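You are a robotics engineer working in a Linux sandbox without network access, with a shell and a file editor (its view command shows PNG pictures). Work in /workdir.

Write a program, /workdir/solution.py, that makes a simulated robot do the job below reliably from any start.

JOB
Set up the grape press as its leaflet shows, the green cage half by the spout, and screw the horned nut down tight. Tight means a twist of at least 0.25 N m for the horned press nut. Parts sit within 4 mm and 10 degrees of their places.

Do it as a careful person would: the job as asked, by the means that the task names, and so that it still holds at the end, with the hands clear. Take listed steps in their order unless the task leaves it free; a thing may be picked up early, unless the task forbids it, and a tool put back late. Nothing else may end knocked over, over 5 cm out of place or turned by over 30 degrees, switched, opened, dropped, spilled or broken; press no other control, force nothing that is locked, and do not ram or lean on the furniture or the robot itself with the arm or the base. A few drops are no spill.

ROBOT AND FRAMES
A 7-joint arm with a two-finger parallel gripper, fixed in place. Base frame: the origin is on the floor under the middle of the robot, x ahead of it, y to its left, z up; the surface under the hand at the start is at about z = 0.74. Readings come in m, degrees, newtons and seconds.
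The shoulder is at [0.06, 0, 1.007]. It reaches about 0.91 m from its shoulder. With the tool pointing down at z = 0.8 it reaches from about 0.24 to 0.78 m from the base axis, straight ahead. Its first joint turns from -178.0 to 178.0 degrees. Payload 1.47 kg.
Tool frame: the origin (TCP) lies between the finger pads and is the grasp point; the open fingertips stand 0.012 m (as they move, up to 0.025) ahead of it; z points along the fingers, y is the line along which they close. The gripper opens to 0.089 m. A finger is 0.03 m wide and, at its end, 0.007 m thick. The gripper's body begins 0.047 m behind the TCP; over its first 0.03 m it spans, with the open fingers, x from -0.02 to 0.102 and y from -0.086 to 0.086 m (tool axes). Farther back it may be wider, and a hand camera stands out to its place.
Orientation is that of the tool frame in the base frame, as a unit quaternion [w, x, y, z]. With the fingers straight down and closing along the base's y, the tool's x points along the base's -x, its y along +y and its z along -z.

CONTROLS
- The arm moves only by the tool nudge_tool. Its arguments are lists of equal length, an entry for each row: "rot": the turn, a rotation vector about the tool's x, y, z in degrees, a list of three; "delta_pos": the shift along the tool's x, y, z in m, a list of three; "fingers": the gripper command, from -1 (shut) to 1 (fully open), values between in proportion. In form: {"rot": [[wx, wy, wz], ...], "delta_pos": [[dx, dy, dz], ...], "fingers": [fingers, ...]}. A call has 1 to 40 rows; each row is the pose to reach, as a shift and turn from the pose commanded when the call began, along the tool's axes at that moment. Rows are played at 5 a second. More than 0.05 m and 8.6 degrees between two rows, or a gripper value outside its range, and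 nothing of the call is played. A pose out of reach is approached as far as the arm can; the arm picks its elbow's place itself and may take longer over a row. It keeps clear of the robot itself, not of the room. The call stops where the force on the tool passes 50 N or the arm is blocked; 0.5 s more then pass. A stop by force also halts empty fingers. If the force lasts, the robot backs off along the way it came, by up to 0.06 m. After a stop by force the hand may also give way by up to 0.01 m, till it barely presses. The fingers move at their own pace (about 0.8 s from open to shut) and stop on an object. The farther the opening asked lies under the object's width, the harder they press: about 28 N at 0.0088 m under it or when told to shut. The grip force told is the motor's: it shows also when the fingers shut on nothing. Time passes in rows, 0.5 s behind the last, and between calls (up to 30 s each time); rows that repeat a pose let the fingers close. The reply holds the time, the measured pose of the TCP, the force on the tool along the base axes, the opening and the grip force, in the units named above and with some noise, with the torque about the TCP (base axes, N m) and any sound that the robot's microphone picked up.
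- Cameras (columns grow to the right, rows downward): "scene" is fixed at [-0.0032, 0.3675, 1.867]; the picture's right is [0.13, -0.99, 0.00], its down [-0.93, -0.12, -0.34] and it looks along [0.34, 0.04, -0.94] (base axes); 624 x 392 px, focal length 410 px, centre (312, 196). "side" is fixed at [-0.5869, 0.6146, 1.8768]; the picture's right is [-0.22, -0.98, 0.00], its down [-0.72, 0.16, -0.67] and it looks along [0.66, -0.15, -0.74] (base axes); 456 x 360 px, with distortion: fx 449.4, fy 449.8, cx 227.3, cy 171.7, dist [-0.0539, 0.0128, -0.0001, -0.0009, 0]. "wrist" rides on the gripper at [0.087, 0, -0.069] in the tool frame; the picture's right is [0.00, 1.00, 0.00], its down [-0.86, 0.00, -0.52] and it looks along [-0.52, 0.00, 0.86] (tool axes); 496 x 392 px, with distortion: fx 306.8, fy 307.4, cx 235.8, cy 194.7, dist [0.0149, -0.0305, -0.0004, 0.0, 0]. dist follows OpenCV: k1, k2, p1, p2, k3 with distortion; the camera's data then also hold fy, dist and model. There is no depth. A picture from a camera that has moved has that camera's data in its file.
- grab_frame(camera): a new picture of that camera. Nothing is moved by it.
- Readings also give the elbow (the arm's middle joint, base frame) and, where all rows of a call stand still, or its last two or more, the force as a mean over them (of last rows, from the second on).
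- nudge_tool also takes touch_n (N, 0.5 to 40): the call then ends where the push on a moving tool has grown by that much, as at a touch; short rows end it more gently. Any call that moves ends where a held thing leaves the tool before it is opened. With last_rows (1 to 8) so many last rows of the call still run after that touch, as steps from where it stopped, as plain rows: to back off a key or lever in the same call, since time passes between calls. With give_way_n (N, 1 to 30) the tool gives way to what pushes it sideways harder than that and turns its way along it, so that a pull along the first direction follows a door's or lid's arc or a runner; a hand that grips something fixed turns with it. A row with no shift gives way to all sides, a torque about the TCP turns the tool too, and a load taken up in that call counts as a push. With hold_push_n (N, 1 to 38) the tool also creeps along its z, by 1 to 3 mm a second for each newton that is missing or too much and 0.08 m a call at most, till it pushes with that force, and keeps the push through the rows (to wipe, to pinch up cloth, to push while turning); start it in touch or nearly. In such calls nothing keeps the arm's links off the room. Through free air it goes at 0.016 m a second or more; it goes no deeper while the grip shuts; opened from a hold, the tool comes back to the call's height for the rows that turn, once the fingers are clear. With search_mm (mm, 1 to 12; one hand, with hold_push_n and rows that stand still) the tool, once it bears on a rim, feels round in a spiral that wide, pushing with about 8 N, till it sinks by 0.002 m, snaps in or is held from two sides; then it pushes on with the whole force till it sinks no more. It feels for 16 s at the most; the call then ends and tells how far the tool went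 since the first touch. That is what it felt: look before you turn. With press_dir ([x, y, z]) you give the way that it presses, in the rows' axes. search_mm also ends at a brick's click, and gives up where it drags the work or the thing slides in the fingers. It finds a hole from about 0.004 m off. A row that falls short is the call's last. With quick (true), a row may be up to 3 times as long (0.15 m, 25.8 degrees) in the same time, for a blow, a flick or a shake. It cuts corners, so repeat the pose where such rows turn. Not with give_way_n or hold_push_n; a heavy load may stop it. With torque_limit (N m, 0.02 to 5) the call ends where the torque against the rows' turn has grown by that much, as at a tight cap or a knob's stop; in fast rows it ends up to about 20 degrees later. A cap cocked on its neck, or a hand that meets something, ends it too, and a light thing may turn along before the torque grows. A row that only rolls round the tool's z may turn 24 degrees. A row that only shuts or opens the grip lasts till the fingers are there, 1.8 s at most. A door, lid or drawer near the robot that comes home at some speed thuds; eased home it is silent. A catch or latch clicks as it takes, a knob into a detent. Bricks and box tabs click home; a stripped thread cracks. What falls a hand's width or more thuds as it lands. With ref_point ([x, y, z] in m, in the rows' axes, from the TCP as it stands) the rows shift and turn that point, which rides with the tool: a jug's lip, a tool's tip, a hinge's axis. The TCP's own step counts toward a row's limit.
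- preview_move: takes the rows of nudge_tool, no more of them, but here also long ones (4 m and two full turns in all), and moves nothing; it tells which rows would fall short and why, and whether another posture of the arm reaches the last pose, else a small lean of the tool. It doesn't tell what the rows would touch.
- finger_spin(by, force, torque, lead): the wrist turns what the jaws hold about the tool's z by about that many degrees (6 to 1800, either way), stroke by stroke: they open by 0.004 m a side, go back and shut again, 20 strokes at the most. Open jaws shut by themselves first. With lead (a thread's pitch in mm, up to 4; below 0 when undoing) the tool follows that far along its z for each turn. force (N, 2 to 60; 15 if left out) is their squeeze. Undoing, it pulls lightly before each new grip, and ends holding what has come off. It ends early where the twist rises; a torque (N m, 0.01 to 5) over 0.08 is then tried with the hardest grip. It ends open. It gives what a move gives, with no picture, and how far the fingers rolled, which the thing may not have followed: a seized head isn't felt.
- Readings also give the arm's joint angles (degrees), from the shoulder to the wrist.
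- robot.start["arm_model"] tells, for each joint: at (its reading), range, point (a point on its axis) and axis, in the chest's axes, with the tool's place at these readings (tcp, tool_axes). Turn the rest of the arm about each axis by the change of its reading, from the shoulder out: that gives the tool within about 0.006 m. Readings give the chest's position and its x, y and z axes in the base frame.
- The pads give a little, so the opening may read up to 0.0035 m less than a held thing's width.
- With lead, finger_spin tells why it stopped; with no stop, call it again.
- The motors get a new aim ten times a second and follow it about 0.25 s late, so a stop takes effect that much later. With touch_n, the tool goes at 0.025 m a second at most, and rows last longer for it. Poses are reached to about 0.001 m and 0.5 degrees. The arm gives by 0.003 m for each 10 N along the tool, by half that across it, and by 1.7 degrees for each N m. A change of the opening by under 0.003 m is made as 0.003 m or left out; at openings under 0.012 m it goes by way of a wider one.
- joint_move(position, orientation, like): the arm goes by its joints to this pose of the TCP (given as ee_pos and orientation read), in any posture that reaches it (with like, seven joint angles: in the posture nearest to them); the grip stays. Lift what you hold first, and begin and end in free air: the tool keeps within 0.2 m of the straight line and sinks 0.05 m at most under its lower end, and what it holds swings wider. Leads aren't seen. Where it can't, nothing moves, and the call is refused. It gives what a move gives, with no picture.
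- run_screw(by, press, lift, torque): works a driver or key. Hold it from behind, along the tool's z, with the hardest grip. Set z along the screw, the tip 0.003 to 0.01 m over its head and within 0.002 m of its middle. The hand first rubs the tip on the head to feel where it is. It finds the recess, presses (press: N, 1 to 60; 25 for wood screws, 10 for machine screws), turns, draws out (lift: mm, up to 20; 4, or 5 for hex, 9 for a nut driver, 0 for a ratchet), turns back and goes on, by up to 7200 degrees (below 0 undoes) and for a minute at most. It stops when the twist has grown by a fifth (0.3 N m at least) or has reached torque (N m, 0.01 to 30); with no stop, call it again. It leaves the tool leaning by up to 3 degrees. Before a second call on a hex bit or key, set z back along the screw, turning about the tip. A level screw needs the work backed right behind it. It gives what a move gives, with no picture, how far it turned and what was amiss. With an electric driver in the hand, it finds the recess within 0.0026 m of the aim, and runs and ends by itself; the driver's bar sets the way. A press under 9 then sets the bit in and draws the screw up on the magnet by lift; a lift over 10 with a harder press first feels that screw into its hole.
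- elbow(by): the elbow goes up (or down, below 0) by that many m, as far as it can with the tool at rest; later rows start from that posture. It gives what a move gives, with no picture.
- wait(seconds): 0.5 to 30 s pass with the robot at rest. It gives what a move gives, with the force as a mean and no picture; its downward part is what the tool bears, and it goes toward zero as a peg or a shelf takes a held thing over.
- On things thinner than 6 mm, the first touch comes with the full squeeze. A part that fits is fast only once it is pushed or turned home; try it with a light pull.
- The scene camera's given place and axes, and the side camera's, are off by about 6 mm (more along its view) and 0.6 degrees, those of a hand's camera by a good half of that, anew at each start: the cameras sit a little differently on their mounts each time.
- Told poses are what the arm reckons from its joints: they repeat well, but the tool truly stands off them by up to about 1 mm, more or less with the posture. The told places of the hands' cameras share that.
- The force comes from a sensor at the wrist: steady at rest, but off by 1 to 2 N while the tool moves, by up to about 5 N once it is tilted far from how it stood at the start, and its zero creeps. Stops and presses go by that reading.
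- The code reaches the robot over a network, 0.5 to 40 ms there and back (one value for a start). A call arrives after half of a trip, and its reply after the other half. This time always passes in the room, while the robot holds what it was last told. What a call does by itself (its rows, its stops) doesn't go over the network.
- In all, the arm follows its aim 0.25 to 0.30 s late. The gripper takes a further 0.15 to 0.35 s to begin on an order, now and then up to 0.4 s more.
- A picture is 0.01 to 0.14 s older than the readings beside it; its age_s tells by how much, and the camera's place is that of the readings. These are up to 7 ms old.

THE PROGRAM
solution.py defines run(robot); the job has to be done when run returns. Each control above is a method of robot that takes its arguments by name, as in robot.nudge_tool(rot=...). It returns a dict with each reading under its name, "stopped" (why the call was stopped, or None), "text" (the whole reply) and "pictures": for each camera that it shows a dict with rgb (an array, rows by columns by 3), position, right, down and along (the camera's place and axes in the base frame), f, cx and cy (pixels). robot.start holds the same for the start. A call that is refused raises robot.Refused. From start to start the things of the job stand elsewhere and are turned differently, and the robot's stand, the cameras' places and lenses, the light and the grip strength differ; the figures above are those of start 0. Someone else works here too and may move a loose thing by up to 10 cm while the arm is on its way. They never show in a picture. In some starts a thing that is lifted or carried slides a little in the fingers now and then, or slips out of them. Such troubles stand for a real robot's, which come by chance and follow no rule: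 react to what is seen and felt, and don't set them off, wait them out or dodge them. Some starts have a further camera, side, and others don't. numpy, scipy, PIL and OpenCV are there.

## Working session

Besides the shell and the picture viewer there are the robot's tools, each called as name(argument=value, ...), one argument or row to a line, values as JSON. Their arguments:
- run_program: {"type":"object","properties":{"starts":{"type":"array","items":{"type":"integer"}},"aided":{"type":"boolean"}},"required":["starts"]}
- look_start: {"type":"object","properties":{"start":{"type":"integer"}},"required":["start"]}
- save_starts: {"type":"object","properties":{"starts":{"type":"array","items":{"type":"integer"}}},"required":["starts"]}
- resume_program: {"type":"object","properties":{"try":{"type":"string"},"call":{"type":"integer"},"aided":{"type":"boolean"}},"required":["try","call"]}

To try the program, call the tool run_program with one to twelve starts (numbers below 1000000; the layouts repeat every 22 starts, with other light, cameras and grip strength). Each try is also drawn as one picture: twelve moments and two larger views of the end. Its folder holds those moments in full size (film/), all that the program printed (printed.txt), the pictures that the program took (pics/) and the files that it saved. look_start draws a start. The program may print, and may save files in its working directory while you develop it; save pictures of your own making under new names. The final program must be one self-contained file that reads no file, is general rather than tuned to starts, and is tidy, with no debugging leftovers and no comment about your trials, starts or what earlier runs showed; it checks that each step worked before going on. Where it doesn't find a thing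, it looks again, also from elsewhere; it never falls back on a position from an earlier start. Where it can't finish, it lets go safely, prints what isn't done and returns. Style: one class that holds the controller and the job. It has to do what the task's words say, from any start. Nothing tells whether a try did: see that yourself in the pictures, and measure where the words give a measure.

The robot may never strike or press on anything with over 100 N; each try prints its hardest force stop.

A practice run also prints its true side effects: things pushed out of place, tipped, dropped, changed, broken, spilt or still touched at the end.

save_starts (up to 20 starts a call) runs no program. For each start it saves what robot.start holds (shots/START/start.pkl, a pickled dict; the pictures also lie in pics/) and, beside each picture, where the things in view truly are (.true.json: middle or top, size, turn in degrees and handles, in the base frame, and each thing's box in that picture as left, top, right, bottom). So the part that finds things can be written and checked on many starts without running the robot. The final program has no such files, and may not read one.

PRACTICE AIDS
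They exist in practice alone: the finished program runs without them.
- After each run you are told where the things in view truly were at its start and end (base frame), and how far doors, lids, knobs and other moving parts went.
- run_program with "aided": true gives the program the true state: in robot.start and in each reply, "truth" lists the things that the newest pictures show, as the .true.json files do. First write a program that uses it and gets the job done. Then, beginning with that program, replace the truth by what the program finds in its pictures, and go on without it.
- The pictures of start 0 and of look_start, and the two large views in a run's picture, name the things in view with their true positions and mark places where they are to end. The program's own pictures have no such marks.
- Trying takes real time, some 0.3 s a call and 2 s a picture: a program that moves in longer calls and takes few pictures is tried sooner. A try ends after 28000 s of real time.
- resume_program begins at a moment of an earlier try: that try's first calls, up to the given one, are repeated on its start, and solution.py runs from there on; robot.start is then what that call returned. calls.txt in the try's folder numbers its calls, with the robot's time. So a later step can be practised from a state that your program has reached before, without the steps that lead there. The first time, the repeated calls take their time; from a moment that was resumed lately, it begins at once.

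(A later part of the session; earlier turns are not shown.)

```bash
cd /workdir && cat src/e_job.py | sed -n 520,915p
```

```text
        return plan or self.make_room(parts[0])

    def make_room(self, part):
        """A way to move off one of the loose parts that hem this one in."""
        points = apply(part.pose, part.shape.points)
        gaps = [(gap(points, [other], 50), other) for other in self.loose()
                if other is not part and not self.racked(other)]
        for distance, other in sorted(gaps, key=lambda item: item[0]):
            plan = distance < 50 and self.detour([other], shunned=[part])
            if plan:
                return plan
        raise RuntimeError(f"no way was found to take the {part.name}")

    def to_rack(self, part):
        """A way to stand a fallen part in the slot of the rack that it came from, if there is one."""
        slot = self.slots.get(part.name)
        return slot and not self.racked(part) and self.direct(slot, [part], self.others(part))

    def direct(self, task, parts, things):
        """The cheapest way to take one of these parts straight to the seat, if there is one."""
        seat, best = self.press.pose @ task.seat, None
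        for way in sorted(self.grips(task.name), key=lambda way: way.cost):
            if best and way.cost + 2.3 >= best.cost:
                break
            place = self.place_plan(task, way, seat, things)
            for pick in filter(None, (self.pick_plan(part, way, self.others(part)) for part in parts if place)):
                cost = pick.cost + place.cost + norm(pick.pose[:3, 3] - seat[:3, 3]) * 4 * (len(parts) > 1)
                if not best or cost < best.cost:
                    best = Bag(pick=pick, task=task, seat=place.pose, cost=cost)
        return best

    def detour(self, parts, task=None, things=None, shunned=()):
        """A way to move one of these parts to a free spot on the table; with a task, to one from
        which it can go on to its seat. If it can't be turned upright yet, it is moved as it lies."""
        name = parts[0].name
        ways = sorted(self.grips(name) + self.rough_grips(name), key=lambda way: (way.slack, way.cost))
        picks = [self.pick_plan(part, way, self.others(part)) for part in parts for way in ways]
        picks = sorted(filter(None, picks), key=lambda pick: pick.cost + 2 * pick.pose[2, 2])
        ends = sorted((way for way in ways if task and way.slack < 5),
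                      key=lambda way: not self.place_plan(task, way, self.press.pose @ task.seat, things))
        for angle in (*SET_DOWNS.get(name, (0, 25, 45, 65, 75)), None):
            options = ((pick, pick.thing.pose if angle is None else tipped(pick.way, angle)) for pick in picks)
            for pick, turn in islice((o for o in options if from_above(name, o[1], o[0].way)), 6):
                if angle is None:
                    onward = (way for way in ways if from_above(name, np.eye(4), way))
                else:
                    onward = ends if not 0 < angle < 80 else []
                onward = list(islice((way for way in onward if from_above(name, turn, way)), 4))
                there = Bag(name=name, shape=pick.thing.shape, pose=pick.thing.pose)
                others = self.others(pick.thing)
                for there.pose in islice(self.free_spots(pick.thing, turn, shunned), 72):
                    plans = (self.pick_plan(there, way, others, True) for way in [pick.way, *onward])
                    if next(plans) and (not onward or any(plans)):
                        return Bag(pick=pick, task=step(name, name), seat=there.pose)
        return None

    def free_spots(self, thing, turn, shunned):
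        """Poses on the table with room round the part when it is turned like this, and well
        away from the shunned things; those that are near and in easy reach come first."""
        points, middle = apply(turn, thing.shape.points), apply(turn, thing.shape.middle)
        rest = frame(*-middle[:2] / MM, -points[:, 2].min() / MM) @ turn
        spots = [self.press.pose @ frame(x, y) for x in range(-120, 241, 30) for y in range(-420, 421, 30)]
        others = self.others(thing)
        room = [gap(spot[None, :3, 3], others, 90) for spot in spots]
        costs = [abs(norm((spot[:3, 3] - self.arm.points[0])[:2]) - 0.5) - 3 * clear * MM
                 + 0.7 * norm((spot - thing.pose)[:2, 3]) for spot, clear in zip(spots, room)]
        for k in np.argsort(costs):
            for yaw in range(0, 360, 30) if room[k] > 30 else ():
                pose = spots[k] @ frame(yaw=yaw) @ rest
                points = apply(pose, thing.shape.points)
                inside = (points[:, :2] @ self.area[:, :2].T + self.area[:, 2]).max() < 0
                if inside and gap(points, others) > 15 and gap(points, shunned, 61) > 60:
                    yield pose

    # ------------------------------------------------------------ handling

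    def hover(self, pose, things):
        """The lowest of a few heights over the pose at which the open hand has room."""
        for height in (95, 130, 170):
            if gap(self.hand_points(raised(pose, height), OPEN), things) > 12:
                break
        return raised(pose, height)

    def grasp(self, plan):
        """Looks at the part from close by and takes it."""
        thing, way = plan.thing, plan.way
        approach = (0, 0, 0) if plan.approach is None else plan.approach
        self.focus = apply(thing.pose, thing.shape.middle)
        self.travel(self.hover(shifted(plan.pose, approach * np.array([1, 1, 0])), self.things))
        self.set_fingers(OPEN)
        fit = self.refit(thing, [self.snap()])
        if fit.mean < 0.2 and fit.count.sum() > 15:
            raise RuntimeError(f"the {thing.name} is not where it was")
        thing.pose = fit.pose
        pose = (level(thing.pose, way.pads) if tilt(thing.pose) < 4 else thing.pose) @ way.tool
        pose[2, 3] += max(0, self.table + 0.5 * MM - self.hand_points(pose, way.width)[:, 2].min())
        self.set_fingers(plan.opening)
        self.go(raised(shifted(pose, approach), 30), touch_n=6)
        if plan.approach is not None:
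            self.go(self.trimmed(shifted(pose, approach)), 2.5, touch_n=5)
        self.go(self.trimmed(pose), 2.5, touch_n=5)
        self.set_fingers(0)
        if self.width < 1.5 or abs(self.width + 0.5 - way.width) > way.slack:
            raise RuntimeError(f"the fingers closed to {self.width:.0f} mm on the {thing.name}")
        view, pads = self.snap(), self.tool @ inv(way.tool) @ way.pads
        slip = untwist(inv(pads) @ thing.pose @ way.pads) * [1, 0, 1, 0, 1, 0]
        expected = pads @ twist(slip) @ inv(way.pads)
        fit = fit_part(thing.name, expected, [view], self.others(thing), [1.5, 1.5, 0.2, 0.3, 0.3, 1.0])
        fit = fit_held(thing.name, expected, view, self.others(thing), fit)
        if fit.mean < 0.25 and fit.count.sum() > 15:
            raise RuntimeError(f"the {thing.name} does not lie in the fingers as it should")
        thing.in_hand, thing.way, thing.origin = inv(view.tool) @ fit.pose, way, fit.pose
        thing.least = max(1, min(self.width, way.width) - 5 - 4 * (way.slack > 5))    # the opening
        if self.racked(thing):
            x, y, z = apply(inv(self.press.pose), fit.pose[:3, 3]) / MM
            yaw = heading((inv(self.press.pose) @ fit.pose)[:, 0])
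            self.slots[thing.name] = step("slot", thing.name, x, y, z, yaw, entry=30 - z)
        self.held = thing
        self.forget(thing)

    def lift(self):
        """Lifts the held part, sliding it out first if it lies under the basin's rim."""
        self.go(raised(self.aim, 3), 1.5)
        points = self.load_points(self.tool)
        if points[:, 2].min() < self.table + 0.01 and gap(points, [self.press]) < 2:
            for way in (polar(r, a)[0] for r in range(4, 80, 4) for a in range(0, 360, 20)):
                there = points + way * MM
                if gap(there, [self.press], 4) > 3 and gap(there, self.things, 1) > 0:
                    self.go(shifted(self.aim, way), 3, touch_n=6)
                    break
        self.go(raised(self.aim, 35 if self.held.name in RACKED else 12), 6)

    def inspect(self):
        """Finds the held part and the press in one picture; gives the press's pose as seen."""
        thing, view = self.held, self.snap()
        back, pads = inv(view.pose), thing.way.pads
        covers = [(other.shape, back @ other.pose) for other in self.things]
        expected, fits = view.tool @ thing.in_hand, []
        for slid in np.arange(0, 21, 2.5):
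            held = raised(expected @ pads, -slid)
            fit = fit_edges([(view, thing.shape, covers)], lambda x: [back @ held @ twist(x) @ inv(pads)],
                            [0.5, 0.3, 1.5, 0.5, 1.5, 0.5], (6, 4, 3, 2, 2))
            fit.pose, fit.mean = held @ twist(fit.x) @ inv(pads), fit.mean - 0.05 * bool(slid)
            fits.append(fit)
        fit = fit_held(thing.name, expected, view, self.things, max(fits, key=lambda fit: fit.mean))
        thing.pose = fit.pose
        if fit.mean < 0.2 and fit.count.sum() > 15:
            thing.in_hand = inv(view.tool) @ raised(expected, -45)    # it may dangle
            raise RuntimeError(f"the {thing.name} does not show in the fingers as it should")
        thing.in_hand = inv(view.tool) @ thing.pose
        return fit_part("press", self.press.pose, [view], self.others(self.press) + [thing],
                        [0.7, 0.7, 0.4, 0, 0, 0], (3, 2, 2)).pose

    def put(self, task, seat):
        """Brings the held part over its seat, lines it up by sight and sets it in."""
        thing = self.held
        local = inv(self.press.pose) @ seat
        lobby = shifted(seat, self.press.pose[:3, :3] @ task.lobby)
        self.carry(lobby @ inv(thing.in_hand))
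        if (self.tool @ thing.in_hand - lobby)[2, 3] > 20 * MM:
            self.inspect()
            self.follow([lobby @ inv(thing.in_hand)], touch_n=6)
        for wide in (0.25, 0.4):    # so much of the way in from the lobby is left for the last
            goal = self.inspect() @ local @ inv(thing.in_hand)
            beside = shifted(goal, self.press.pose[:3, :3] @ task.lobby * [wide, wide, 0])
            if gap(self.hand_points(goal, self.width), self.things) < -2:
                raise RuntimeError(f"the {thing.name} has shifted too far in the fingers")
            if not (self.move(self.trimmed(raised(beside, task.lobby[2])), 3, touch_n=6)
                    or self.move(self.trimmed(raised(beside, task.entry + 4)), 2, touch_n=6)):
                if self.lower(self.trimmed(goal), seat[2, 3], task.entry > 0):
                    return
            self.go(raised(self.aim, max(5, task.lobby[2] + (goal - self.aim)[2, 3] / MM)), 4)
        raise RuntimeError(f"the {thing.name} did not go down to its seat")

    def lower(self, goal, floor, guided):
        """Lowers the tool to the goal and tells whether the held part has come down to the floor.
        Where a guided part catches, it is eased off and tried a little to the side."""
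        asides = [(0, 0, 0), *polar(1.5, range(0, 360, 90)), *polar(3, range(30, 390, 60))]
        for aside in asides * 2 if guided else asides[:1]:
            target, height = shifted(goal, aside), (self.aim - goal)[2, 3] / MM
            if height < 15 and norm(aside) > 2:
                continue
            self.move(raised(target, height), 1, touch_n=8)
            if height < 15:
                self.move(raised(target, -5), 0.6, touch_n=3)
            elif not (self.move(raised(target, height - 10), 0.7, touch_n=5)
                      or self.move(raised(target, 5), 3, touch_n=6)):
                self.move(raised(goal, 5), 1, touch_n=8)
                self.move(raised(goal, -5), 0.6, touch_n=3)
            self.inspect()
            if self.held.pose[2, 3] - floor < 2.5 * MM:
                return True
            self.go(raised(self.aim, 2.5), 1.5)
        return False

    def release(self):
        """Opens the fingers as far as there is room and draws them off the part."""
        thing, self.held = self.held, None
        thing.pose = self.tool @ thing.in_hand
        play = max((min(self.room(self.tool, thing.way.width + 2 * play, self.things), play), play)
                   for play in (2, 3.5, 6))[1]
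        self.set_fingers(thing.way.width + 2 * play)
        self.things.append(thing)
        start = self.aim
        self.go(raised(start, 25), 5)
        self.go(self.hover(start, self.things))
        self.set_fingers(OPEN)
        return thing

    def fit_in(self, task):
        """Takes a part to its seat, or to a spot on the way, and sees that it stays there."""
        plan = self.plan(task)
        plan.pick.way.cost += 0.7    # if this try fails, another grip is preferred
        self.grasp(plan.pick)
        self.lift()
        self.put(plan.task, plan.seat)
        thing = self.release()
        if tilt(plan.seat) < 1:
            thing.pose = level(thing.pose, thing.way.pads)
            thing.pose[2, 3] = plan.seat[2, 3]
        views = [self.snap()]
        fit = self.refit(thing, views)
        if fit.mean < (0.33 if tilt(plan.seat) < 1 else 0.48):
            raise RuntimeError(f"the {thing.name} did not stay as it was put")
        thing.pose = self.settled(thing.name, standard(thing.name, fit.pose))
        if plan.task is task:
            if not sits(thing.name, thing.pose, self.press.pose @ task.seat):
                raise RuntimeError(f"the {task.label} does not sit well")
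            thing.task = task
        plan.pick.way.cost -= 0.7
        if self.to_do() and any(self.whereabouts(part, views) is not part.pose for part in self.seated()):
            raise RuntimeError("a seated part does not show in its place")

    # ------------------------------------------------------------ the nut

    def turn(self, axis, by, rate, **options):
        """Turns the tool clockwise about an upright axis, rate degrees a row, and tells why it
        was stopped, if it was."""
        n = int(abs(by) / rate) + 1
        for first in range(0, n, 40):
            turns_by = (frame(yaw=-by / n * (k + 1)) for k in range(min(40, n - first)))
            stopped = self.play([axis @ turn @ inv(axis) @ self.aim for turn in turns_by], **options)
            if stopped:
                return stopped
        return None

    def take_nut(self, nut, pose):
        """Looks at the nut, finds it on the spindle and takes it by its hub; pose is the grip
        as expected. Gives the axis to turn the commanded pose about."""
        view, way = self.snap(), self.grips("nut")[0]
        axis = fit_part("press", self.press.pose, [view], self.others(self.press),
                        [0.7, 0.7, 0.4, 0, 0, 0], (3, 2, 2)).pose
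        expected = level(pose @ inv(way.tool), np.eye(4))
        expected[:3, 3] = *axis[:2, 3], max(expected[2, 3], self.table + (NUT_SEAT - 1) * MM)
        fits = [fit_part("nut", expected @ frame(yaw=yaw), [view], self.others(nut), [0.5, 0.5, 1, 0, 0, 3])
                for yaw in (0, -12, 12, 24, 36, 48)]
        fit = max(fits, key=lambda fit: fit.mean)
        if fit.mean < 0.35:
            raise RuntimeError("the nut does not show on the spindle")
        nut.pose = fit.pose
        pose = nut.pose @ way.tool
        self.go(raised(pose, 35))
        self.go(self.trimmed(pose), 4, touch_n=5)
        pivot = self.trimmed(axis)
        self.set_fingers(0)
        if abs(self.width - way.width) > 4:
            raise RuntimeError("the fingers missed the nut's hub")
        return pivot

    def tighten(self, axis, zero):
        """Turns on in small steps, in which the fingers come to bear on the horns, and tells
        whether the nut has withstood the twist asked. zero is the twist read in free air."""
        twists = [0.0]
        while self.reading["joint angles"][6] < 165 and len(twists) < 120:
            self.turn(axis, 0.7 if twists[-1] > 0.7 * TIGHT else 1.5, 1)
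            self.call("wait", seconds=0.5)
            twists.append(self.reading["moment"][2] - zero)
            if min(twists[-2:]) > TIGHT:
                self.turn(axis, -2, 1)
                return True
        return False

    def screw_down(self):
        """Turns the nut down half a turn at a time, and tightens it once it meets its seat."""
        nut = next(thing for thing in self.things if thing.name == "nut")
        way, stiff = self.grips("nut")[0], False
        pose = min((nut.pose @ frame(yaw=yaw) @ way.tool for yaw in turns("nut")),
                   key=lambda pose: abs(self.wrist_angle(pose) + 60))
        self.travel(raised(pose, 45))
        self.set_fingers(way.width + 14)
        for _ in range(22):
            zero = self.reading["moment"][2]
            axis = self.take_nut(nut, pose)
            in_hand = inv(self.tool) @ nut.pose
            slack = (nut.pose[2, 3] - self.table) / MM - NUT_SEAT
            if stiff and slack < 2.5:
                self.tight = self.tighten(axis, zero)
            else:
                stiff = self.turn(axis, 160 - self.reading["joint angles"][6], 2.5 if slack < 1.5 else 7,
                                  hold_push_n=4, torque_limit=0.35)
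            nut.pose = level(self.tool @ in_hand, np.eye(4))
            self.set_fingers(way.width + 14)
            self.aim = self.tool
            self.go(raised(self.aim, 45), 12)
            if self.tight:
                return
            back = 180 * (self.reading["joint angles"][6] > 35)
            self.turn(axis, -back, 7.5)
            pose = nut.pose @ frame(yaw=back) @ way.tool
        raise RuntimeError("the nut did not get tight")

    def wrist_angle(self, pose):
        angles = posture(self.arm, pose)
        return np.inf if angles is None else angles[6]

    # ------------------------------------------------------------ the job

    def let_go(self):
        """Empties the hand and lifts it clear. A held part is put back where it was taken or,
        failing that, set down on what is under it."""
        try:
            self.call("wait", seconds=1)
            if self.held:
                thing = self.held
                self.follow(self.ascent(self.aim)[:1], stride=6)
                self.put(step(thing.name, thing.name, entry=30 * (thing.name in RACKED)), thing.origin)
        except RuntimeError:
            if self.held:
                self.move(raised(self.aim, -(self.aim[2, 3] - self.table) / MM), 3, touch_n=4)
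        if self.held:
            self.release()
        if self.fingers < OPEN:
            self.set_fingers(max(self.fingers, self.width + 8))
        self.move(raised(self.aim, 30), 5)
        self.follow(self.ascent(self.aim))
        self.set_fingers(OPEN)

    def recover(self):
        """Frees the hand and finds out how things lie where it was at work, and in the press."""
        self.let_go()
        views = self.look_round(np.r_[self.focus[:2], self.table + 0.04])
        if norm((self.focus - self.press.pose[:3, 3])[:2]) > 0.08:
            views += self.look_round(self.press.pose[:3, 3] + (0, 0, 0.06))
        self.review(views)
        self.search(views, [self.focus], 0.5)
        if self.to_do():
            self.check_seated(views)
        if self.missing():
            self.survey(views)
        for task, thing in product(self.to_do()[:1], self.loose()):    # it may have fallen into place
            if thing.name == task.name and sits(thing.name, thing.pose, self.press.pose @ task.seat, 0.9):
                thing.task = task

    def to_do(self):
        return [task for task in STEPS if not any(thing.task is task for thing in self.things)]

    def work(self):
        """Does the steps in their order, and takes each up again after a mishap."""
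        mishaps, upset = Counter(), False
        for _ in range(MOVES):
            try:
                if upset:
                    self.recover()
                upset = False
                if not self.to_do():
                    return self.screw_down()
                self.fit_in(self.to_do()[0])
                upset = bool(self.strays())
            except RuntimeError as error:
                upset = True
                mishaps[len(self.to_do())] += 1
                if max(mishaps.values()) >= TRIES:
                    raise
                print(f"Looking again: {error}.")
        raise RuntimeError("the job takes too many moves")

    def run(self):
        try:
            self.survey(self.calibrate(*self.find_press()))
            self.work()
        except RuntimeError as error:
            print(f"Stopping: {error}.")
        try:
            self.let_go()
        except RuntimeError as error:
            print(f"The hand may not be clear: {error}.")
        undone = [task.label for task in self.to_do()] + ["tightening the nut"] * (not self.tight)
        print("Not done: " + ", ".join(undone) + "." if undone else "The press is set up and tight.")


def run(robot):
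    PressJob(robot).run()
```

```bash
cd /workdir && cat src/d_plan.py; cat src/z_dev.py
```

```text
# ---------------------------------------------------------------- the leaflet's steps and the grips

def step(label, name, x=0.0, y=0.0, z=FLOOR, yaw=0.0, entry=0.0, lobby=(0, 0, 12)):
    """A part's seat in the press's frame. entry: how far above the seat it begins to go in;
    lobby: from where it comes to that point (x leads away from the spindle)."""
    away = heading((x, y)) if x or y else yaw
    return Bag(label=label, name=name, seat=frame(x, y, z, yaw), entry=entry,
               lobby=apply(frame(yaw=away), lobby) + (0, 0, entry))


BOARD_TOP = FLOOR + 14
PLATE_SEAT = BOARD_TOP + 3 * 24
NUT_SEAT = PLATE_SEAT + 29
THREAD_TOP = 163
STEPS = [
    step("strainer in the spout", "strainer", x=118.05, entry=15),
    step("sleeve on the spindle", "sleeve", entry=SPINDLE_TOP - FLOOR),
    step("back board", "board", yaw=180, lobby=(14, 0, 24)),
    step("front board", "board", lobby=(14, 0, 24)),
    *[step(f"block of layer {layer + 1}", "block", *polar(27, side + 90 * layer)[0, :2],
           z=BOARD_TOP + 24 * layer, yaw=90 * layer, lobby=(10, 0, 14))
      for layer in range(3) for side in (90, 270)],
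    step("black cage half", "black", yaw=180, lobby=(8, 0, 28)),
    step("green cage half", "green", lobby=(12, 0, 28)),
    step("first pin", "pin", y=96, z=FLOOR + 18.4, entry=46.6),
    step("second pin", "pin", y=-96, z=FLOOR + 18.4, entry=46.6),
    step("pressure plate", "plate", z=PLATE_SEAT, yaw=90, entry=SPINDLE_TOP - PLATE_SEAT),
    step("thrust ring", "ring", z=PLATE_SEAT + 20, entry=SPINDLE_TOP - PLATE_SEAT - 20),
    step("horned nut", "nut", z=THREAD_TOP, entry=SPINDLE_TOP - THREAD_TOP),
]


def grip(point, width, yaw, depth, lean=0.0, side=0.0, cost=0.0, roll=0.0):
    """A way to hold a part: its point lies between the pads, depth behind their ends and side
    toward the camera. tool and pads are poses in the part's frame; the fingers may close to
    within slack of the width."""
    pads = frame(*point, yaw) @ frame(roll=roll) @ downward(0, 0, 0, 0, lean)
    return Bag(tool=pads @ frame(-side, 0, depth - fingertip(width)), pads=pads, width=width,
               slack=3.5, cost=cost + abs(lean) / 30)


def grips(name):
    """The ways to hold this part with which it can be seated, each with a cost."""
    around, both = range(0, 360, 15), (0, 180)
    if name == "strainer":
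        return ([grip((0, 0, 33), 8, yaw + 90, 15) for yaw in both]
                + [grip((-2.5, 0, 36), 33, 180, 3, lean, -12, 4) for lean in (32, 38)])
    if name == "sleeve":
        return ([grip((0, 0, 50), 24, yaw, 9, lean, -4) for yaw in around for lean in (28, 33)]
                + [grip((0, 0, 50), 24, 180, 8, lean, -9, 4) for lean in (38, 45)])
    if name == "board":
        return [grip((42, 0, 29.5), 17.6, yaw, 13 - abs(lean) / 6, lean, cost=abs(wrap(yaw)) / 90)
                for yaw in around for lean in (8, 16, -10, -20, -30, -38)]
    if name == "block":
        return [grip((*polar(out, yaw)[0, :2], 20), 24, yaw, depth - 4, lean, cost=cost)
                for yaw in both for depth, cost in ((19, 0), (14, 1), (11, 1.6), (8, 2.2), (3.8, 9))
                for out, lean in ((40, 0), (35, 8), (29, 16), (40, -15), (-40, 0), (0, 0), (0, -20))]
    if name in ("green", "black"):
        return [grip((*polar(76.5, a)[0, :2], 72), 11, a + 90 + yaw, 12, lean, cost=abs(a) / 18)
                for a in (0, 9, -9, 27, -27, 45, -45) for yaw in both
                for lean in (0, -15, 15, -30, 30)]
    if name == "pin":
        return ([grip((0, 0, 71), 16, yaw, 17, side=side) for yaw in around for side in (5, -5)]
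                + [grip((0, 0, 71), 16, 180, 4.5, lean, -11, 4) for lean in (40, 47, 54)])
    if name == "plate":
        return [grip((0, 0, 5), 48, yaw, 3.5) for yaw in both]
    if name == "ring":
        return [grip((0, 0, 5), 36, yaw, 3.5) for yaw in around]
    return [grip((0, 0, 12), 38, yaw, 9.5) for yaw in both]


def rough_grips(name):
    """Ways to hold a part from any side, good enough to move it from where it lies badly."""
    around = range(0, 180, 30)
    pinches = dict(    # point, width, yaw, roll
        strainer=[((-2.5, 0, 26), 34, 0, 0), ((0, 0, 33), 8, 90, 0), ((0, 0, 8), 3, 90, 0)],
        sleeve=[((0, 0, z), 24, yaw, 0) for z in (10, 30, 52) for yaw in around],
        board=([((42, 0, 29.5), 17.6, yaw, 0) for yaw in around]
               + [((8, y, 7), 14, 0, 90) for y in (-40, 40)]),
        block=[((x, 0, 12), width, 0, roll) for x in (0, -22, 22, -42, 42)
               for width, roll in ((24, 0), (24, 90), (32, 45), (32, -45))],
        pin=[((0, 0, 69), 16, yaw, 0) for yaw in (0, 30, -30)] + [((0, 0, 28), 6, 0, 0)],
        plate=[((x, 0, 5), *way) for x in (-32, 32) for way in ((48, 0, 0), (9, 0, 90))] + [((0, 0, 5), 48, 0, 0)],
        ring=[((0, 0, 5), 36, yaw, 0) for yaw in around] + [((-10, 0, 4.5), 9, 0, 90)],
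        nut=[((0, 0, 12), 38, yaw, 0) for yaw in (0, 25, -25)] + [((0, 0, 12), 23, 0, 90)],
    ).get(name) or [((*polar(78, a)[0, :2], z), 13, a + 90, 0) for a in range(-81, 82, 18) for z in (20, 62)]
    ways = []
    for (point, width, yaw, roll), flip, lean in product(pinches, (0, 180), range(-180, 180, 15)):
        for depth, side in product((11, 7, 4.2, 1.8), (0, 11, -11)):
            way = grip(point, width, yaw, depth, lean, side, roll=roll + flip)
            way.cost = (12 / (depth + 2) + abs(side) / 20 + (abs(roll) == 45)
                        + norm(point - SHAPES[name].middle / MM) / 60)
            way.slack = 8
            ways.append(way)
    return ways


# The tilts at which a part may be left on the table, the best first. All other parts are flat
# and fall upright even from a steep tilt.
SET_DOWNS = dict(pin=(86,), strainer=(85,), sleeve=(0, 90), black=(0, 20), green=(0, 20))


def tipped(way, angle):
    """The turn that tilts a part by this angle so that the grip comes more from above."""
    axis = unit(np.cross((0, 0, 1), way.tool[:3, 2]) + way.tool[:3, 1] * 1e-3)
    return twist(np.r_[0, 0, 0, axis * angle])


def too_flat(pose):
    """Whether a tool pose leans too far to work over the table."""
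    return pose[2, 2] > -0.45 or abs(pose[2, 1]) > 0.7


def from_above(name, turn, way):
    """Whether a grip comes from above and clears both the table and the part, with the part
    turned like this on the table."""
    pose, part = turn @ way.tool, Bag(shape=SHAPES[name], pose=turn)
    if too_flat(pose):
        return False
    points = apply(pose, hand_shape(round(way.width + 5)).points)
    return (points[:, 2].min() > apply(turn, part.shape.points)[:, 2].min() + 0.8 * MM
            and gap(points, [part], 1, overhangs=True) > 0.5)


def turns(name):
    """The turns about its own axis that leave a part looking the same."""
    return range(0, 360, KINDS[name].period or 15)


def sits(name, pose, seat, leniency=1.0):
    """Whether a part at this pose is well within the tolerance of its seat."""
    middle = SHAPES[name].middle
    off = (apply(inv(seat) @ pose, middle) - middle) / MM
    period = KINDS[name].period
    turned = wrap(heading((inv(seat) @ pose)[:, 0]), period) if period else 0
    if name == "nut":
        off[2], turned = max(off[2], 0), 0
    if name == "strainer":    # its slot holds it more exactly than it can be seen
        off[:2] *= 0.6
    return max(norm(off) / 3.3, abs(turned) / 7.5, tilt(inv(seat) @ pose) / 6) < leniency


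# ======== development wrapper (not part of the final program) ========
import pickle, time, os, traceback, warnings
warnings.simplefilter('ignore')
np.set_printoptions(suppress=True, linewidth=200, precision=2)
_log = open('log.txt', 'w')
def log(*a): __import__('builtins').print(*a, file=_log, flush=True)
_fit_edges = fit_edges
BEFORE = []; COUNT = Counter(); ERRORS = []; FITS = []; VERBOSE = False
def fit_edges(sights, poses, spread, reaches=(6, 4, 3, 2, 2)):
    f = _fit_edges(sights, poses, spread, reaches)
    FITS.append((sights, poses(f.x), f))
    return f
def _name(model):
    return next((k for k, v in SHAPES.items() if v is model), '?')
def _draw(view, items, f=2):
    im = (255 * (view.raw[..., ::-1] / 255.) ** 0.75).astype(np.uint8)
    im = cv2.resize(im, None, fx=f, fy=f, interpolation=cv2.INTER_CUBIC)
    for s, T, o in items:
        e = visible_edges(view, s, T, o)
        if not len(e): continue
        uv, n, off, w = search_edges(view, e, T, 2)
        for p, a, b in zip(uv, off, w):
            cv2.circle(im, tuple(int(round(c * 16)) for c in (p + .5) * f - .5), 14, (0, 255, 0) if abs(a) < 0.9 and b > 0.4 else (255, 0, 255), -1, cv2.LINE_AA, 4)
    return im
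_make_view = make_view
def make_view(picture, tcp=None, opening=None):
    v = _make_view(picture, tcp, opening); v.raw = picture['rgb']; v.picture = dict(picture); return v

class Dev(PressJob):
    moments = []; n_calls = 0; n_pic = 0; last_view = None
    def rel(self, T):
        P = self.press.pose if self.press else np.eye(4)
        U = inv(P) @ T
        return '[%.1f %.1f %.1f|%.1f %.1f %.1f]' % (*(U[:3,3]/MM), *Rotation.from_matrix(U[:3,:3]).as_euler('ZYX',degrees=True))
    def call(self, control, **a):
        w0 = self.width
        self.n_calls += 1
        s = super().call(control, **a)
        self.n_calls -= s == 'refused'
        r = self.reading
        if control == 'wait': self.moments = self.moments[-20:] + [r['moment'][2]]
        opt = {k: v for k, v in a.items() if k not in ('rot', 'delta_pos', 'fingers', 'position', 'orientation', 'like', 'seconds')}
        if (control != 'wait' and (self.fingers < OPEN or control != 'joint_move') and (VERBOSE or norm(r['contact_force']) > 3.5 or abs(self.width - w0) > 1 and self.fingers == 0)) or s:
            log(f"  {self.n_calls} {control[:5]}{len(a.get('rot',[]))} t{r['time_s']} {self.rel(self.tool)} F{r['contact_force']} w{self.width:.1f}", *[f'{k}={v}' for k, v in opt.items()], ('STOP ' + s[:60]) if s else '')
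        return s
    def flush(self):
        v = self.last_view
        if v is not None:
            items = [(m, T, c, f.mean) for sights, poses, f in FITS[-30:] for (w, m, c), T in zip(sights, poses) if w is v]
            items = [a[:3] for a in items if not any(b[0] is a[0] and b[3] > a[3] and norm(b[1][:3,3] - a[1][:3,3]) < .012 for b in items)]
            cv2.imwrite(f'p{self.n_pic:03d}.jpg', _draw(v, items), [1, 88])
        FITS.clear()
    def snap(self):
        self.flush()
        v = super().snap(); self.n_calls += 1; self.n_pic += 1; self.last_view = v
        state = dict(v.picture, tcp=self.reading['ee_pos'], q=self.reading['orientation'], width=self.reading['gripper_width'], mount=self.mount,
                     things=[(t.name, t.pose) for t in self.things], held=self.held and (self.held.name, self.held.in_hand, self.held.way.pads))
        pickle.dump(state, open(f'p{self.n_pic:03d}.pkl', 'wb'))
        log(f'  pic {self.n_pic}')
        return v
    def mark(self, name, a):
        k = len(STEPS) if name == 'screw_down' else next((k for k, t in enumerate(STEPS) if a and t is a[0]), 'r')
        if k != 'r' and k >= LAST: raise KeyboardInterrupt
        log(f'=== step {k} after call {self.n_calls}')
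        for tag in ([k] if not os.path.exists(f'state{k}.pk') else []) + [f'c{self.n_calls}']:
            pickle.dump(dict(self.state(), upset=k == 'r'), open(f'state{tag}.pk', 'wb'))
    def state(self):
        return dict(fingers=self.fingers, mount=self.mount, table=self.table, press=self.press, things=self.things, held=self.held, aim=self.aim, area=self.area, tight=self.tight, slots=self.slots, focus=self.focus, n_calls=self.n_calls, n_pic=self.n_pic)

def _wrap(name, quiet=False):
    inner = getattr(PressJob, name)
    def outer(self, *a, **k):
        t = time.process_time(); n = len(FITS)
        if name in ('fit_in', 'screw_down', 'recover'): self.mark(name, a)
        if name == 'recover': BEFORE[:] = [t.pose for t in self.loose()]
        if name == 'fit_in':
            COUNT[id(a[0])] += 1
            if COUNT[id(a[0])] > 8: skip(self, a[0], 'too many tries'); return
        if not quiet: log(f'> {name}', *[getattr(x, 'label', getattr(x, 'name', '')) for x in a])
        try:
            r = inner(self, *a, **k)
        except RuntimeError as e:
            log(f'! {name}: {e}')
            if name == 'fit_in':
                ERRORS.append(str(e))
                if 'dropped' not in str(e) and (ERRORS[-4:] == [str(e)] * 4 or ERRORS[-2:] == [str(e)] * 2 and ('no way' in str(e) or 'not found' in str(e))): skip(self, a[0], e)
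            raise
        REPORT.get(name, lambda *x: None)(self, a, r)
        if time.process_time() - t > 3 and name not in ('fit_in',): log(f'  ({name} took {time.process_time()-t:.1f}s cpu)')
        return r
    setattr(Dev, name, outer)
def _fits(n): return ' | '.join(f'{_name(s[0][1])} {f.mean:.2f} n{f.count.sum()} {f.x[:6]}' for s, p, f in FITS[-n:])
def _things(self):
    for t in self.things: log('   ', t.name, self.rel(t.pose), t.task.label if t.task else '')
REPORT = dict(
    calibrate=lambda s, a, r: log('  press', s.press.pose[:3, 3] / MM, heading(s.press.pose[:, 0]).round(2), 'mount', untwist(inv(CAMERA) @ s.mount), FITS[-1][2].support),
    survey=lambda s, a, r: (_things(s), log('  missing', s.missing())),
    plan=lambda s, a, r: log('  plan', r and f'{r.pick.thing.name} {s.rel(r.pick.thing.pose)} lean {180-tilt(r.pick.pose):.0f} app {r.pick.approach} pads {untwist(r.pick.way.pads)[:3]} {Rotation.from_matrix(r.pick.way.pads[:3,:3]).as_euler("ZYX",degrees=True)[:2]} tcp {untwist(r.pick.way.tool)[2]:.1f} open {r.pick.opening} cost {getattr(r,"cost",-1):.1f} seat {s.rel(r.seat)}'),
    inspect=lambda s, a, r: log('  fits', '[', max(f.mean for _,_,f in FITS[-10:-1]).__round__(2), ']', _fits(1), 'inhand', untwist(inv(inv(s.held.way.tool)@s.held.way.pads)@s.held.in_hand@s.held.way.pads).round(1), '-> held', s.rel(s.held.pose)),
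    grasp=lambda s, a, r: log('  grasp', _fits(1)),
    check_seated=lambda s, a, r: s.strays() and log('# check', 'strays', *[t.name + s.rel(t.pose) for t in s.strays()]),
    whereabouts=lambda s, a, r: r is not a[0].pose and log('# where', len(a[1]), a[0].name, s.rel(a[0].pose), '->', r is not None and s.rel(r)),
    relocate=lambda s, a, r: (len(a[1]) > 1 and r.mean < 0.65 and r.count.sum() > 30 or norm(untwist(inv(a[0].pose) @ r.pose)) > 5) and log(f'  relocate {len(a[1])} {a[0].name} {s.rel(a[0].pose)} -> {s.rel(r.pose)} {r.mean:.2f} n{r.count.sum()}'),
    recover=lambda s, a, r: log('# now', *[f'{t.name}{s.rel(t.pose)}' for t in s.loose() if not any(abs(t.pose - p).max() < .03 and norm((t.pose - p)[:3, 3]) < .006 for p in BEFORE)], 'todo', len(PressJob.to_do(s)), *s.missing()),
    take_nut=lambda s, a, r: log('  nut', s.rel(next(t for t in s.things if t.name == 'nut').pose), np.array([f.mean for _,_,f in FITS[-7:]])),
    tighten=lambda s, a, r: log('  tighten', r, a[1], s.moments[-14:]),
    turn=lambda s, a, r: a[1] > 2 and log('  turn', round(a[1]), a[2], s.rel(s.tool), s.reading['contact_force'], s.reading['moment'], s.reading['joint angles'][6], r and r[:30]),
    carry=lambda s, a, r: None,
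    refit=lambda s, a, r: len(a) == 2 and (r.mean < 0.4 and r.count.sum() > 50 if getattr(a[0], 'task', None) else len(a[1]) == 1) and log('  refit', _fits(1), '->', s.rel(r.pose)),
)
for _n in ('calibrate', 'survey', 'plan', 'grasp', 'lift', 'put', 'release', 'fit_in', 'recover', 'screw_down', 'let_go'): _wrap(_n)
for _n in ('inspect', 'refit', 'carry', 'take_nut', 'turn', 'tighten', 'check_seated', 'whereabouts', 'relocate'): _wrap(_n, True)
def _glide(self, goals, *a, **k):
    if len(goals) > 1:
        P = np.array([(inv(self.press.pose) @ g @ self.held.in_hand)[:3, 3] / MM for g in goals]) if self.held else np.zeros((1, 3))
        log('  way', len(goals), ' '.join('%d,%d,%d' % tuple(p) for p in P[np.linspace(0, len(P) - 1, 8).astype(int)]))
    return PressJob.glide(self, goals, *a, **k)
Dev.glide = _glide

_hunt = hunt
def hunt(name, views, things, centre, *guesses):
    F = _hunt(name, views, things, centre, *guesses); m = SHAPES[name].middle
    if not F: return F
    second = next((f for f in F if norm(apply(f.pose, m) - apply(F[0].pose, m)) > .012), F[-1])
    log(f'  hunt {name} {F[0].proof:.2f} ({F[0].mean:.2f}; next {second.proof:.2f}) at', JOB.rel(F[0].pose), 'pics', JOB.n_pic, 'centre', (apply(inv(JOB.press.pose), centre) / MM)[:2].round())
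    FITS.append(([(v, SHAPES[looks(name, F[0].pose)], []) for v in views], [inv(v.pose) @ F[0].pose for v in views], F[0]))
    return F
CHAOS = {}; SALT = None; SKIPPED = set()
def skip(job, task, e):
    k = next(k for k, t in enumerate(STEPS) if t is task)
    print(f'gave up {k}: {e}'); log(f'# GAVE UP {k}'); ERRORS.append('')
    if SALT is None: raise KeyboardInterrupt
    SKIPPED.update({10: (10, 11, 12, 13), 11: (11, 12, 13)}.get(k, (k,)) if k in (0, 1, 10, 11, 12, 13) else [j for j in range(k, 17) if not 10 <= j <= 13])
    for t in job.strays() + [t for t in job.loose() if t.name == task.name and not job.racked(t)]:
        if t.name in KINDS: KINDS[t.name].count -= 1; t.name = 'junk'
    for n in job.missing(): KINDS[n].count -= 1
def to_do(self):
    todo = [t for t in PressJob.to_do(self) if not any(t is STEPS[k] for k in SKIPPED)]
    if not todo and (SKIPPED or SALT is not None and SALT % 2): raise KeyboardInterrupt
    return todo
Dev.to_do = to_do
_print = print
def print(*a):
    if not str(a[0]).startswith('Looking'): _print(*a)
def _play(self, poses, **o):
    k = next(k for k, t in enumerate(STEPS) if t is self.to_do()[0]) if self.held and self.to_do() else None
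    if getattr(self, 'carrying', 0) and CHAOS.get(k) and getattr(self, 'for_real', 1):
        f = CHAOS[k].pop(0) if isinstance(CHAOS[k], list) else CHAOS.pop(k); COUNT[id(STEPS[k])] = 0
        n = min(37, max(1, int(len(poses) * f)))
        keep = self.fingers
        rows = np.array([untwist(inv(self.aim) @ p) for p in poses[:n + 3]])
        f = [-1.0] * n + [float(2 * min(OPEN, self.width + 8) / OPEN - 1)] * 3
        name = self.held.name; self.focus = apply(poses[n - 1] @ self.held.in_hand, self.held.shape.middle)
        log('# DROP', name, JOB.rel(poses[n - 1] @ self.held.in_hand)); self.held = None
        self.call('nudge_tool', rot=rows[:, 3:].tolist(), delta_pos=(rows[:, :3] * MM).tolist(), fingers=f[:len(rows)])
        self.aim = self.tool; self.fingers = min(OPEN, self.width)
        raise RuntimeError(f'dropped {name}')
    return PressJob.play(self, poses, **o)
Dev.play = _play
_put = Dev.put
def put(self, task, seat):
    self.for_real = any(task is t for t in STEPS)
    return _put(self, task, seat)
Dev.put = put
TRIES = 60; MOVES = 200
KNOCK = None; KNOCKS = {}
_fit_in = Dev.fit_in
def fit_in(self, task):
    k = next(k for k, t in enumerate(STEPS) if t is task)
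    if k in KNOCKS:
        rng = np.random.default_rng(KNOCKS.pop(k)); COUNT.clear()
        top = [t for t in self.seated() if t.name in ('block', 'board')][-2:]
        self.set_fingers(14)
        for _ in range(300):
            t = top[rng.integers(2)]; d = polar(1, rng.uniform(0, 360))[0]
            p = apply(t.pose, np.array([rng.uniform(-45, 45), 0, 15] if t.name == 'block' else [42, 0, 26]) * MM)
            pose = downward(0, 0, 0, bearing(self.arm, p) + rng.uniform(-90, 90), 0)
            pose[:3, 3] = p + (0, 0, fingertip(14) * MM) - d * 0.05
            if self.room(pose, 14, self.things) < 2: continue
            n = next((n for n in range(1, 50) if gap(self.hand_points(shifted(pose, d * n), 14), [t], 1, overhangs=True) <= 0), None)
            if n is None: continue
            end = shifted(pose, d * (n + rng.uniform(5, 11)))
            if gap(self.hand_points(end, 14), self.others(t), 2, overhangs=True) > 1 and posture(self.arm, raised(pose, 100)) is not None: break
        else:
            log('# no knock'); return _fit_in(self, task)
        self.travel(raised(pose, 100)); self.go(pose, 8, touch_n=6); self.move(end, 2, touch_n=4); self.move(pose, 4); self.go(raised(pose, 100))
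        self.set_fingers(OPEN); log('# KNOCK', t.name, self.rel(t.pose), (apply(inv(self.press.pose), end[:3, 3]) - apply(inv(self.press.pose), shifted(pose, d * n)[:3, 3]))[:2] / MM)
        if rng.random() < 0.5:
            self.focus = p; raise RuntimeError('dropped a knock')
    return _fit_in(self, task)
Dev.fit_in = fit_in
FLIP = {}
_plan = Dev.plan
def plan(self, task):
    k = next(k for k, t in enumerate(STEPS) if t is task)
    if k in FLIP:
        old = SET_DOWNS.get(task.name); SET_DOWNS[task.name] = (FLIP.pop(k),)
        keep = too_flat; globals()['too_flat'] = lambda pose: pose[2, 2] > -0.2 or abs(pose[2, 1]) > 0.7
        p = self.detour([t for t in self.loose() if t.name == task.name][:1])
        globals()['too_flat'] = keep
        SET_DOWNS.pop(task.name)
        if old: SET_DOWNS[task.name] = old
        log('# FLIP', self.rel(p.seat))
        return p
    return _plan(self, task)
Dev.plan = plan
_carry = Dev.carry
def carry(self, goal):
    self.carrying = 1
    try: return _carry(self, goal)
    finally: self.carrying = 0
Dev.carry = carry

def restore(job, blob):
    job.focus = None
    vars(job).update(pickle.loads(blob))
    for t in job.things + [job.held] * bool(job.held):
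        if t.name in SHAPES: t.shape = SHAPES[t.name]
        if hasattr(t, 'loose'):
            t.task = None if t.loose or t.name not in RESTS else min((k for k in STEPS if k.name == t.name), key=lambda k: norm((job.press.pose @ k.seat - t.pose)[:3, 3]) + norm(apply(job.press.pose @ k.seat, t.shape.middle) - apply(t.pose, t.shape.middle)))
            del t.loose
        elif t.task: t.task = min((k for k in STEPS if k.name == t.name), key=lambda k: norm(k.seat - t.task.seat))

def run(robot):
    global JOB
    JOB = job = Dev(robot)
    if SALT is not None:
        rng = np.random.default_rng(SALT + int(robot.start['pictures']['wrist']['rgb'].sum()))
        CHAOS.update({k: rng.uniform(0.05, 0.98) for k in range(17) if rng.random() < (0.3 if 4 <= k <= 9 else 0.6)})
    if KNOCK is not None:
        rng = np.random.default_rng(KNOCK + int(robot.start['pictures']['wrist']['rgb'].sum()))
        KNOCKS[int(rng.choice([4, 5, 6, 6, 7, 8, 8, 9, 10, 10]))] = int(rng.integers(1000))
    try:
        if RESUME:
            restore(job, RESUME)
            if job.focus is None: job.focus = job.aim[:3, 3]
            if getattr(job, 'upset', False): job.recover()
            job.work(); job.let_go()
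            print('to do', len(job.to_do()), 'tight', job.tight)
        else:
            job.run()
    except KeyboardInterrupt:
        pass
    except RuntimeError as e:
        print('failed:', e)
    finally:
        log('=== step end'); _things(job)
        job.flush()
```

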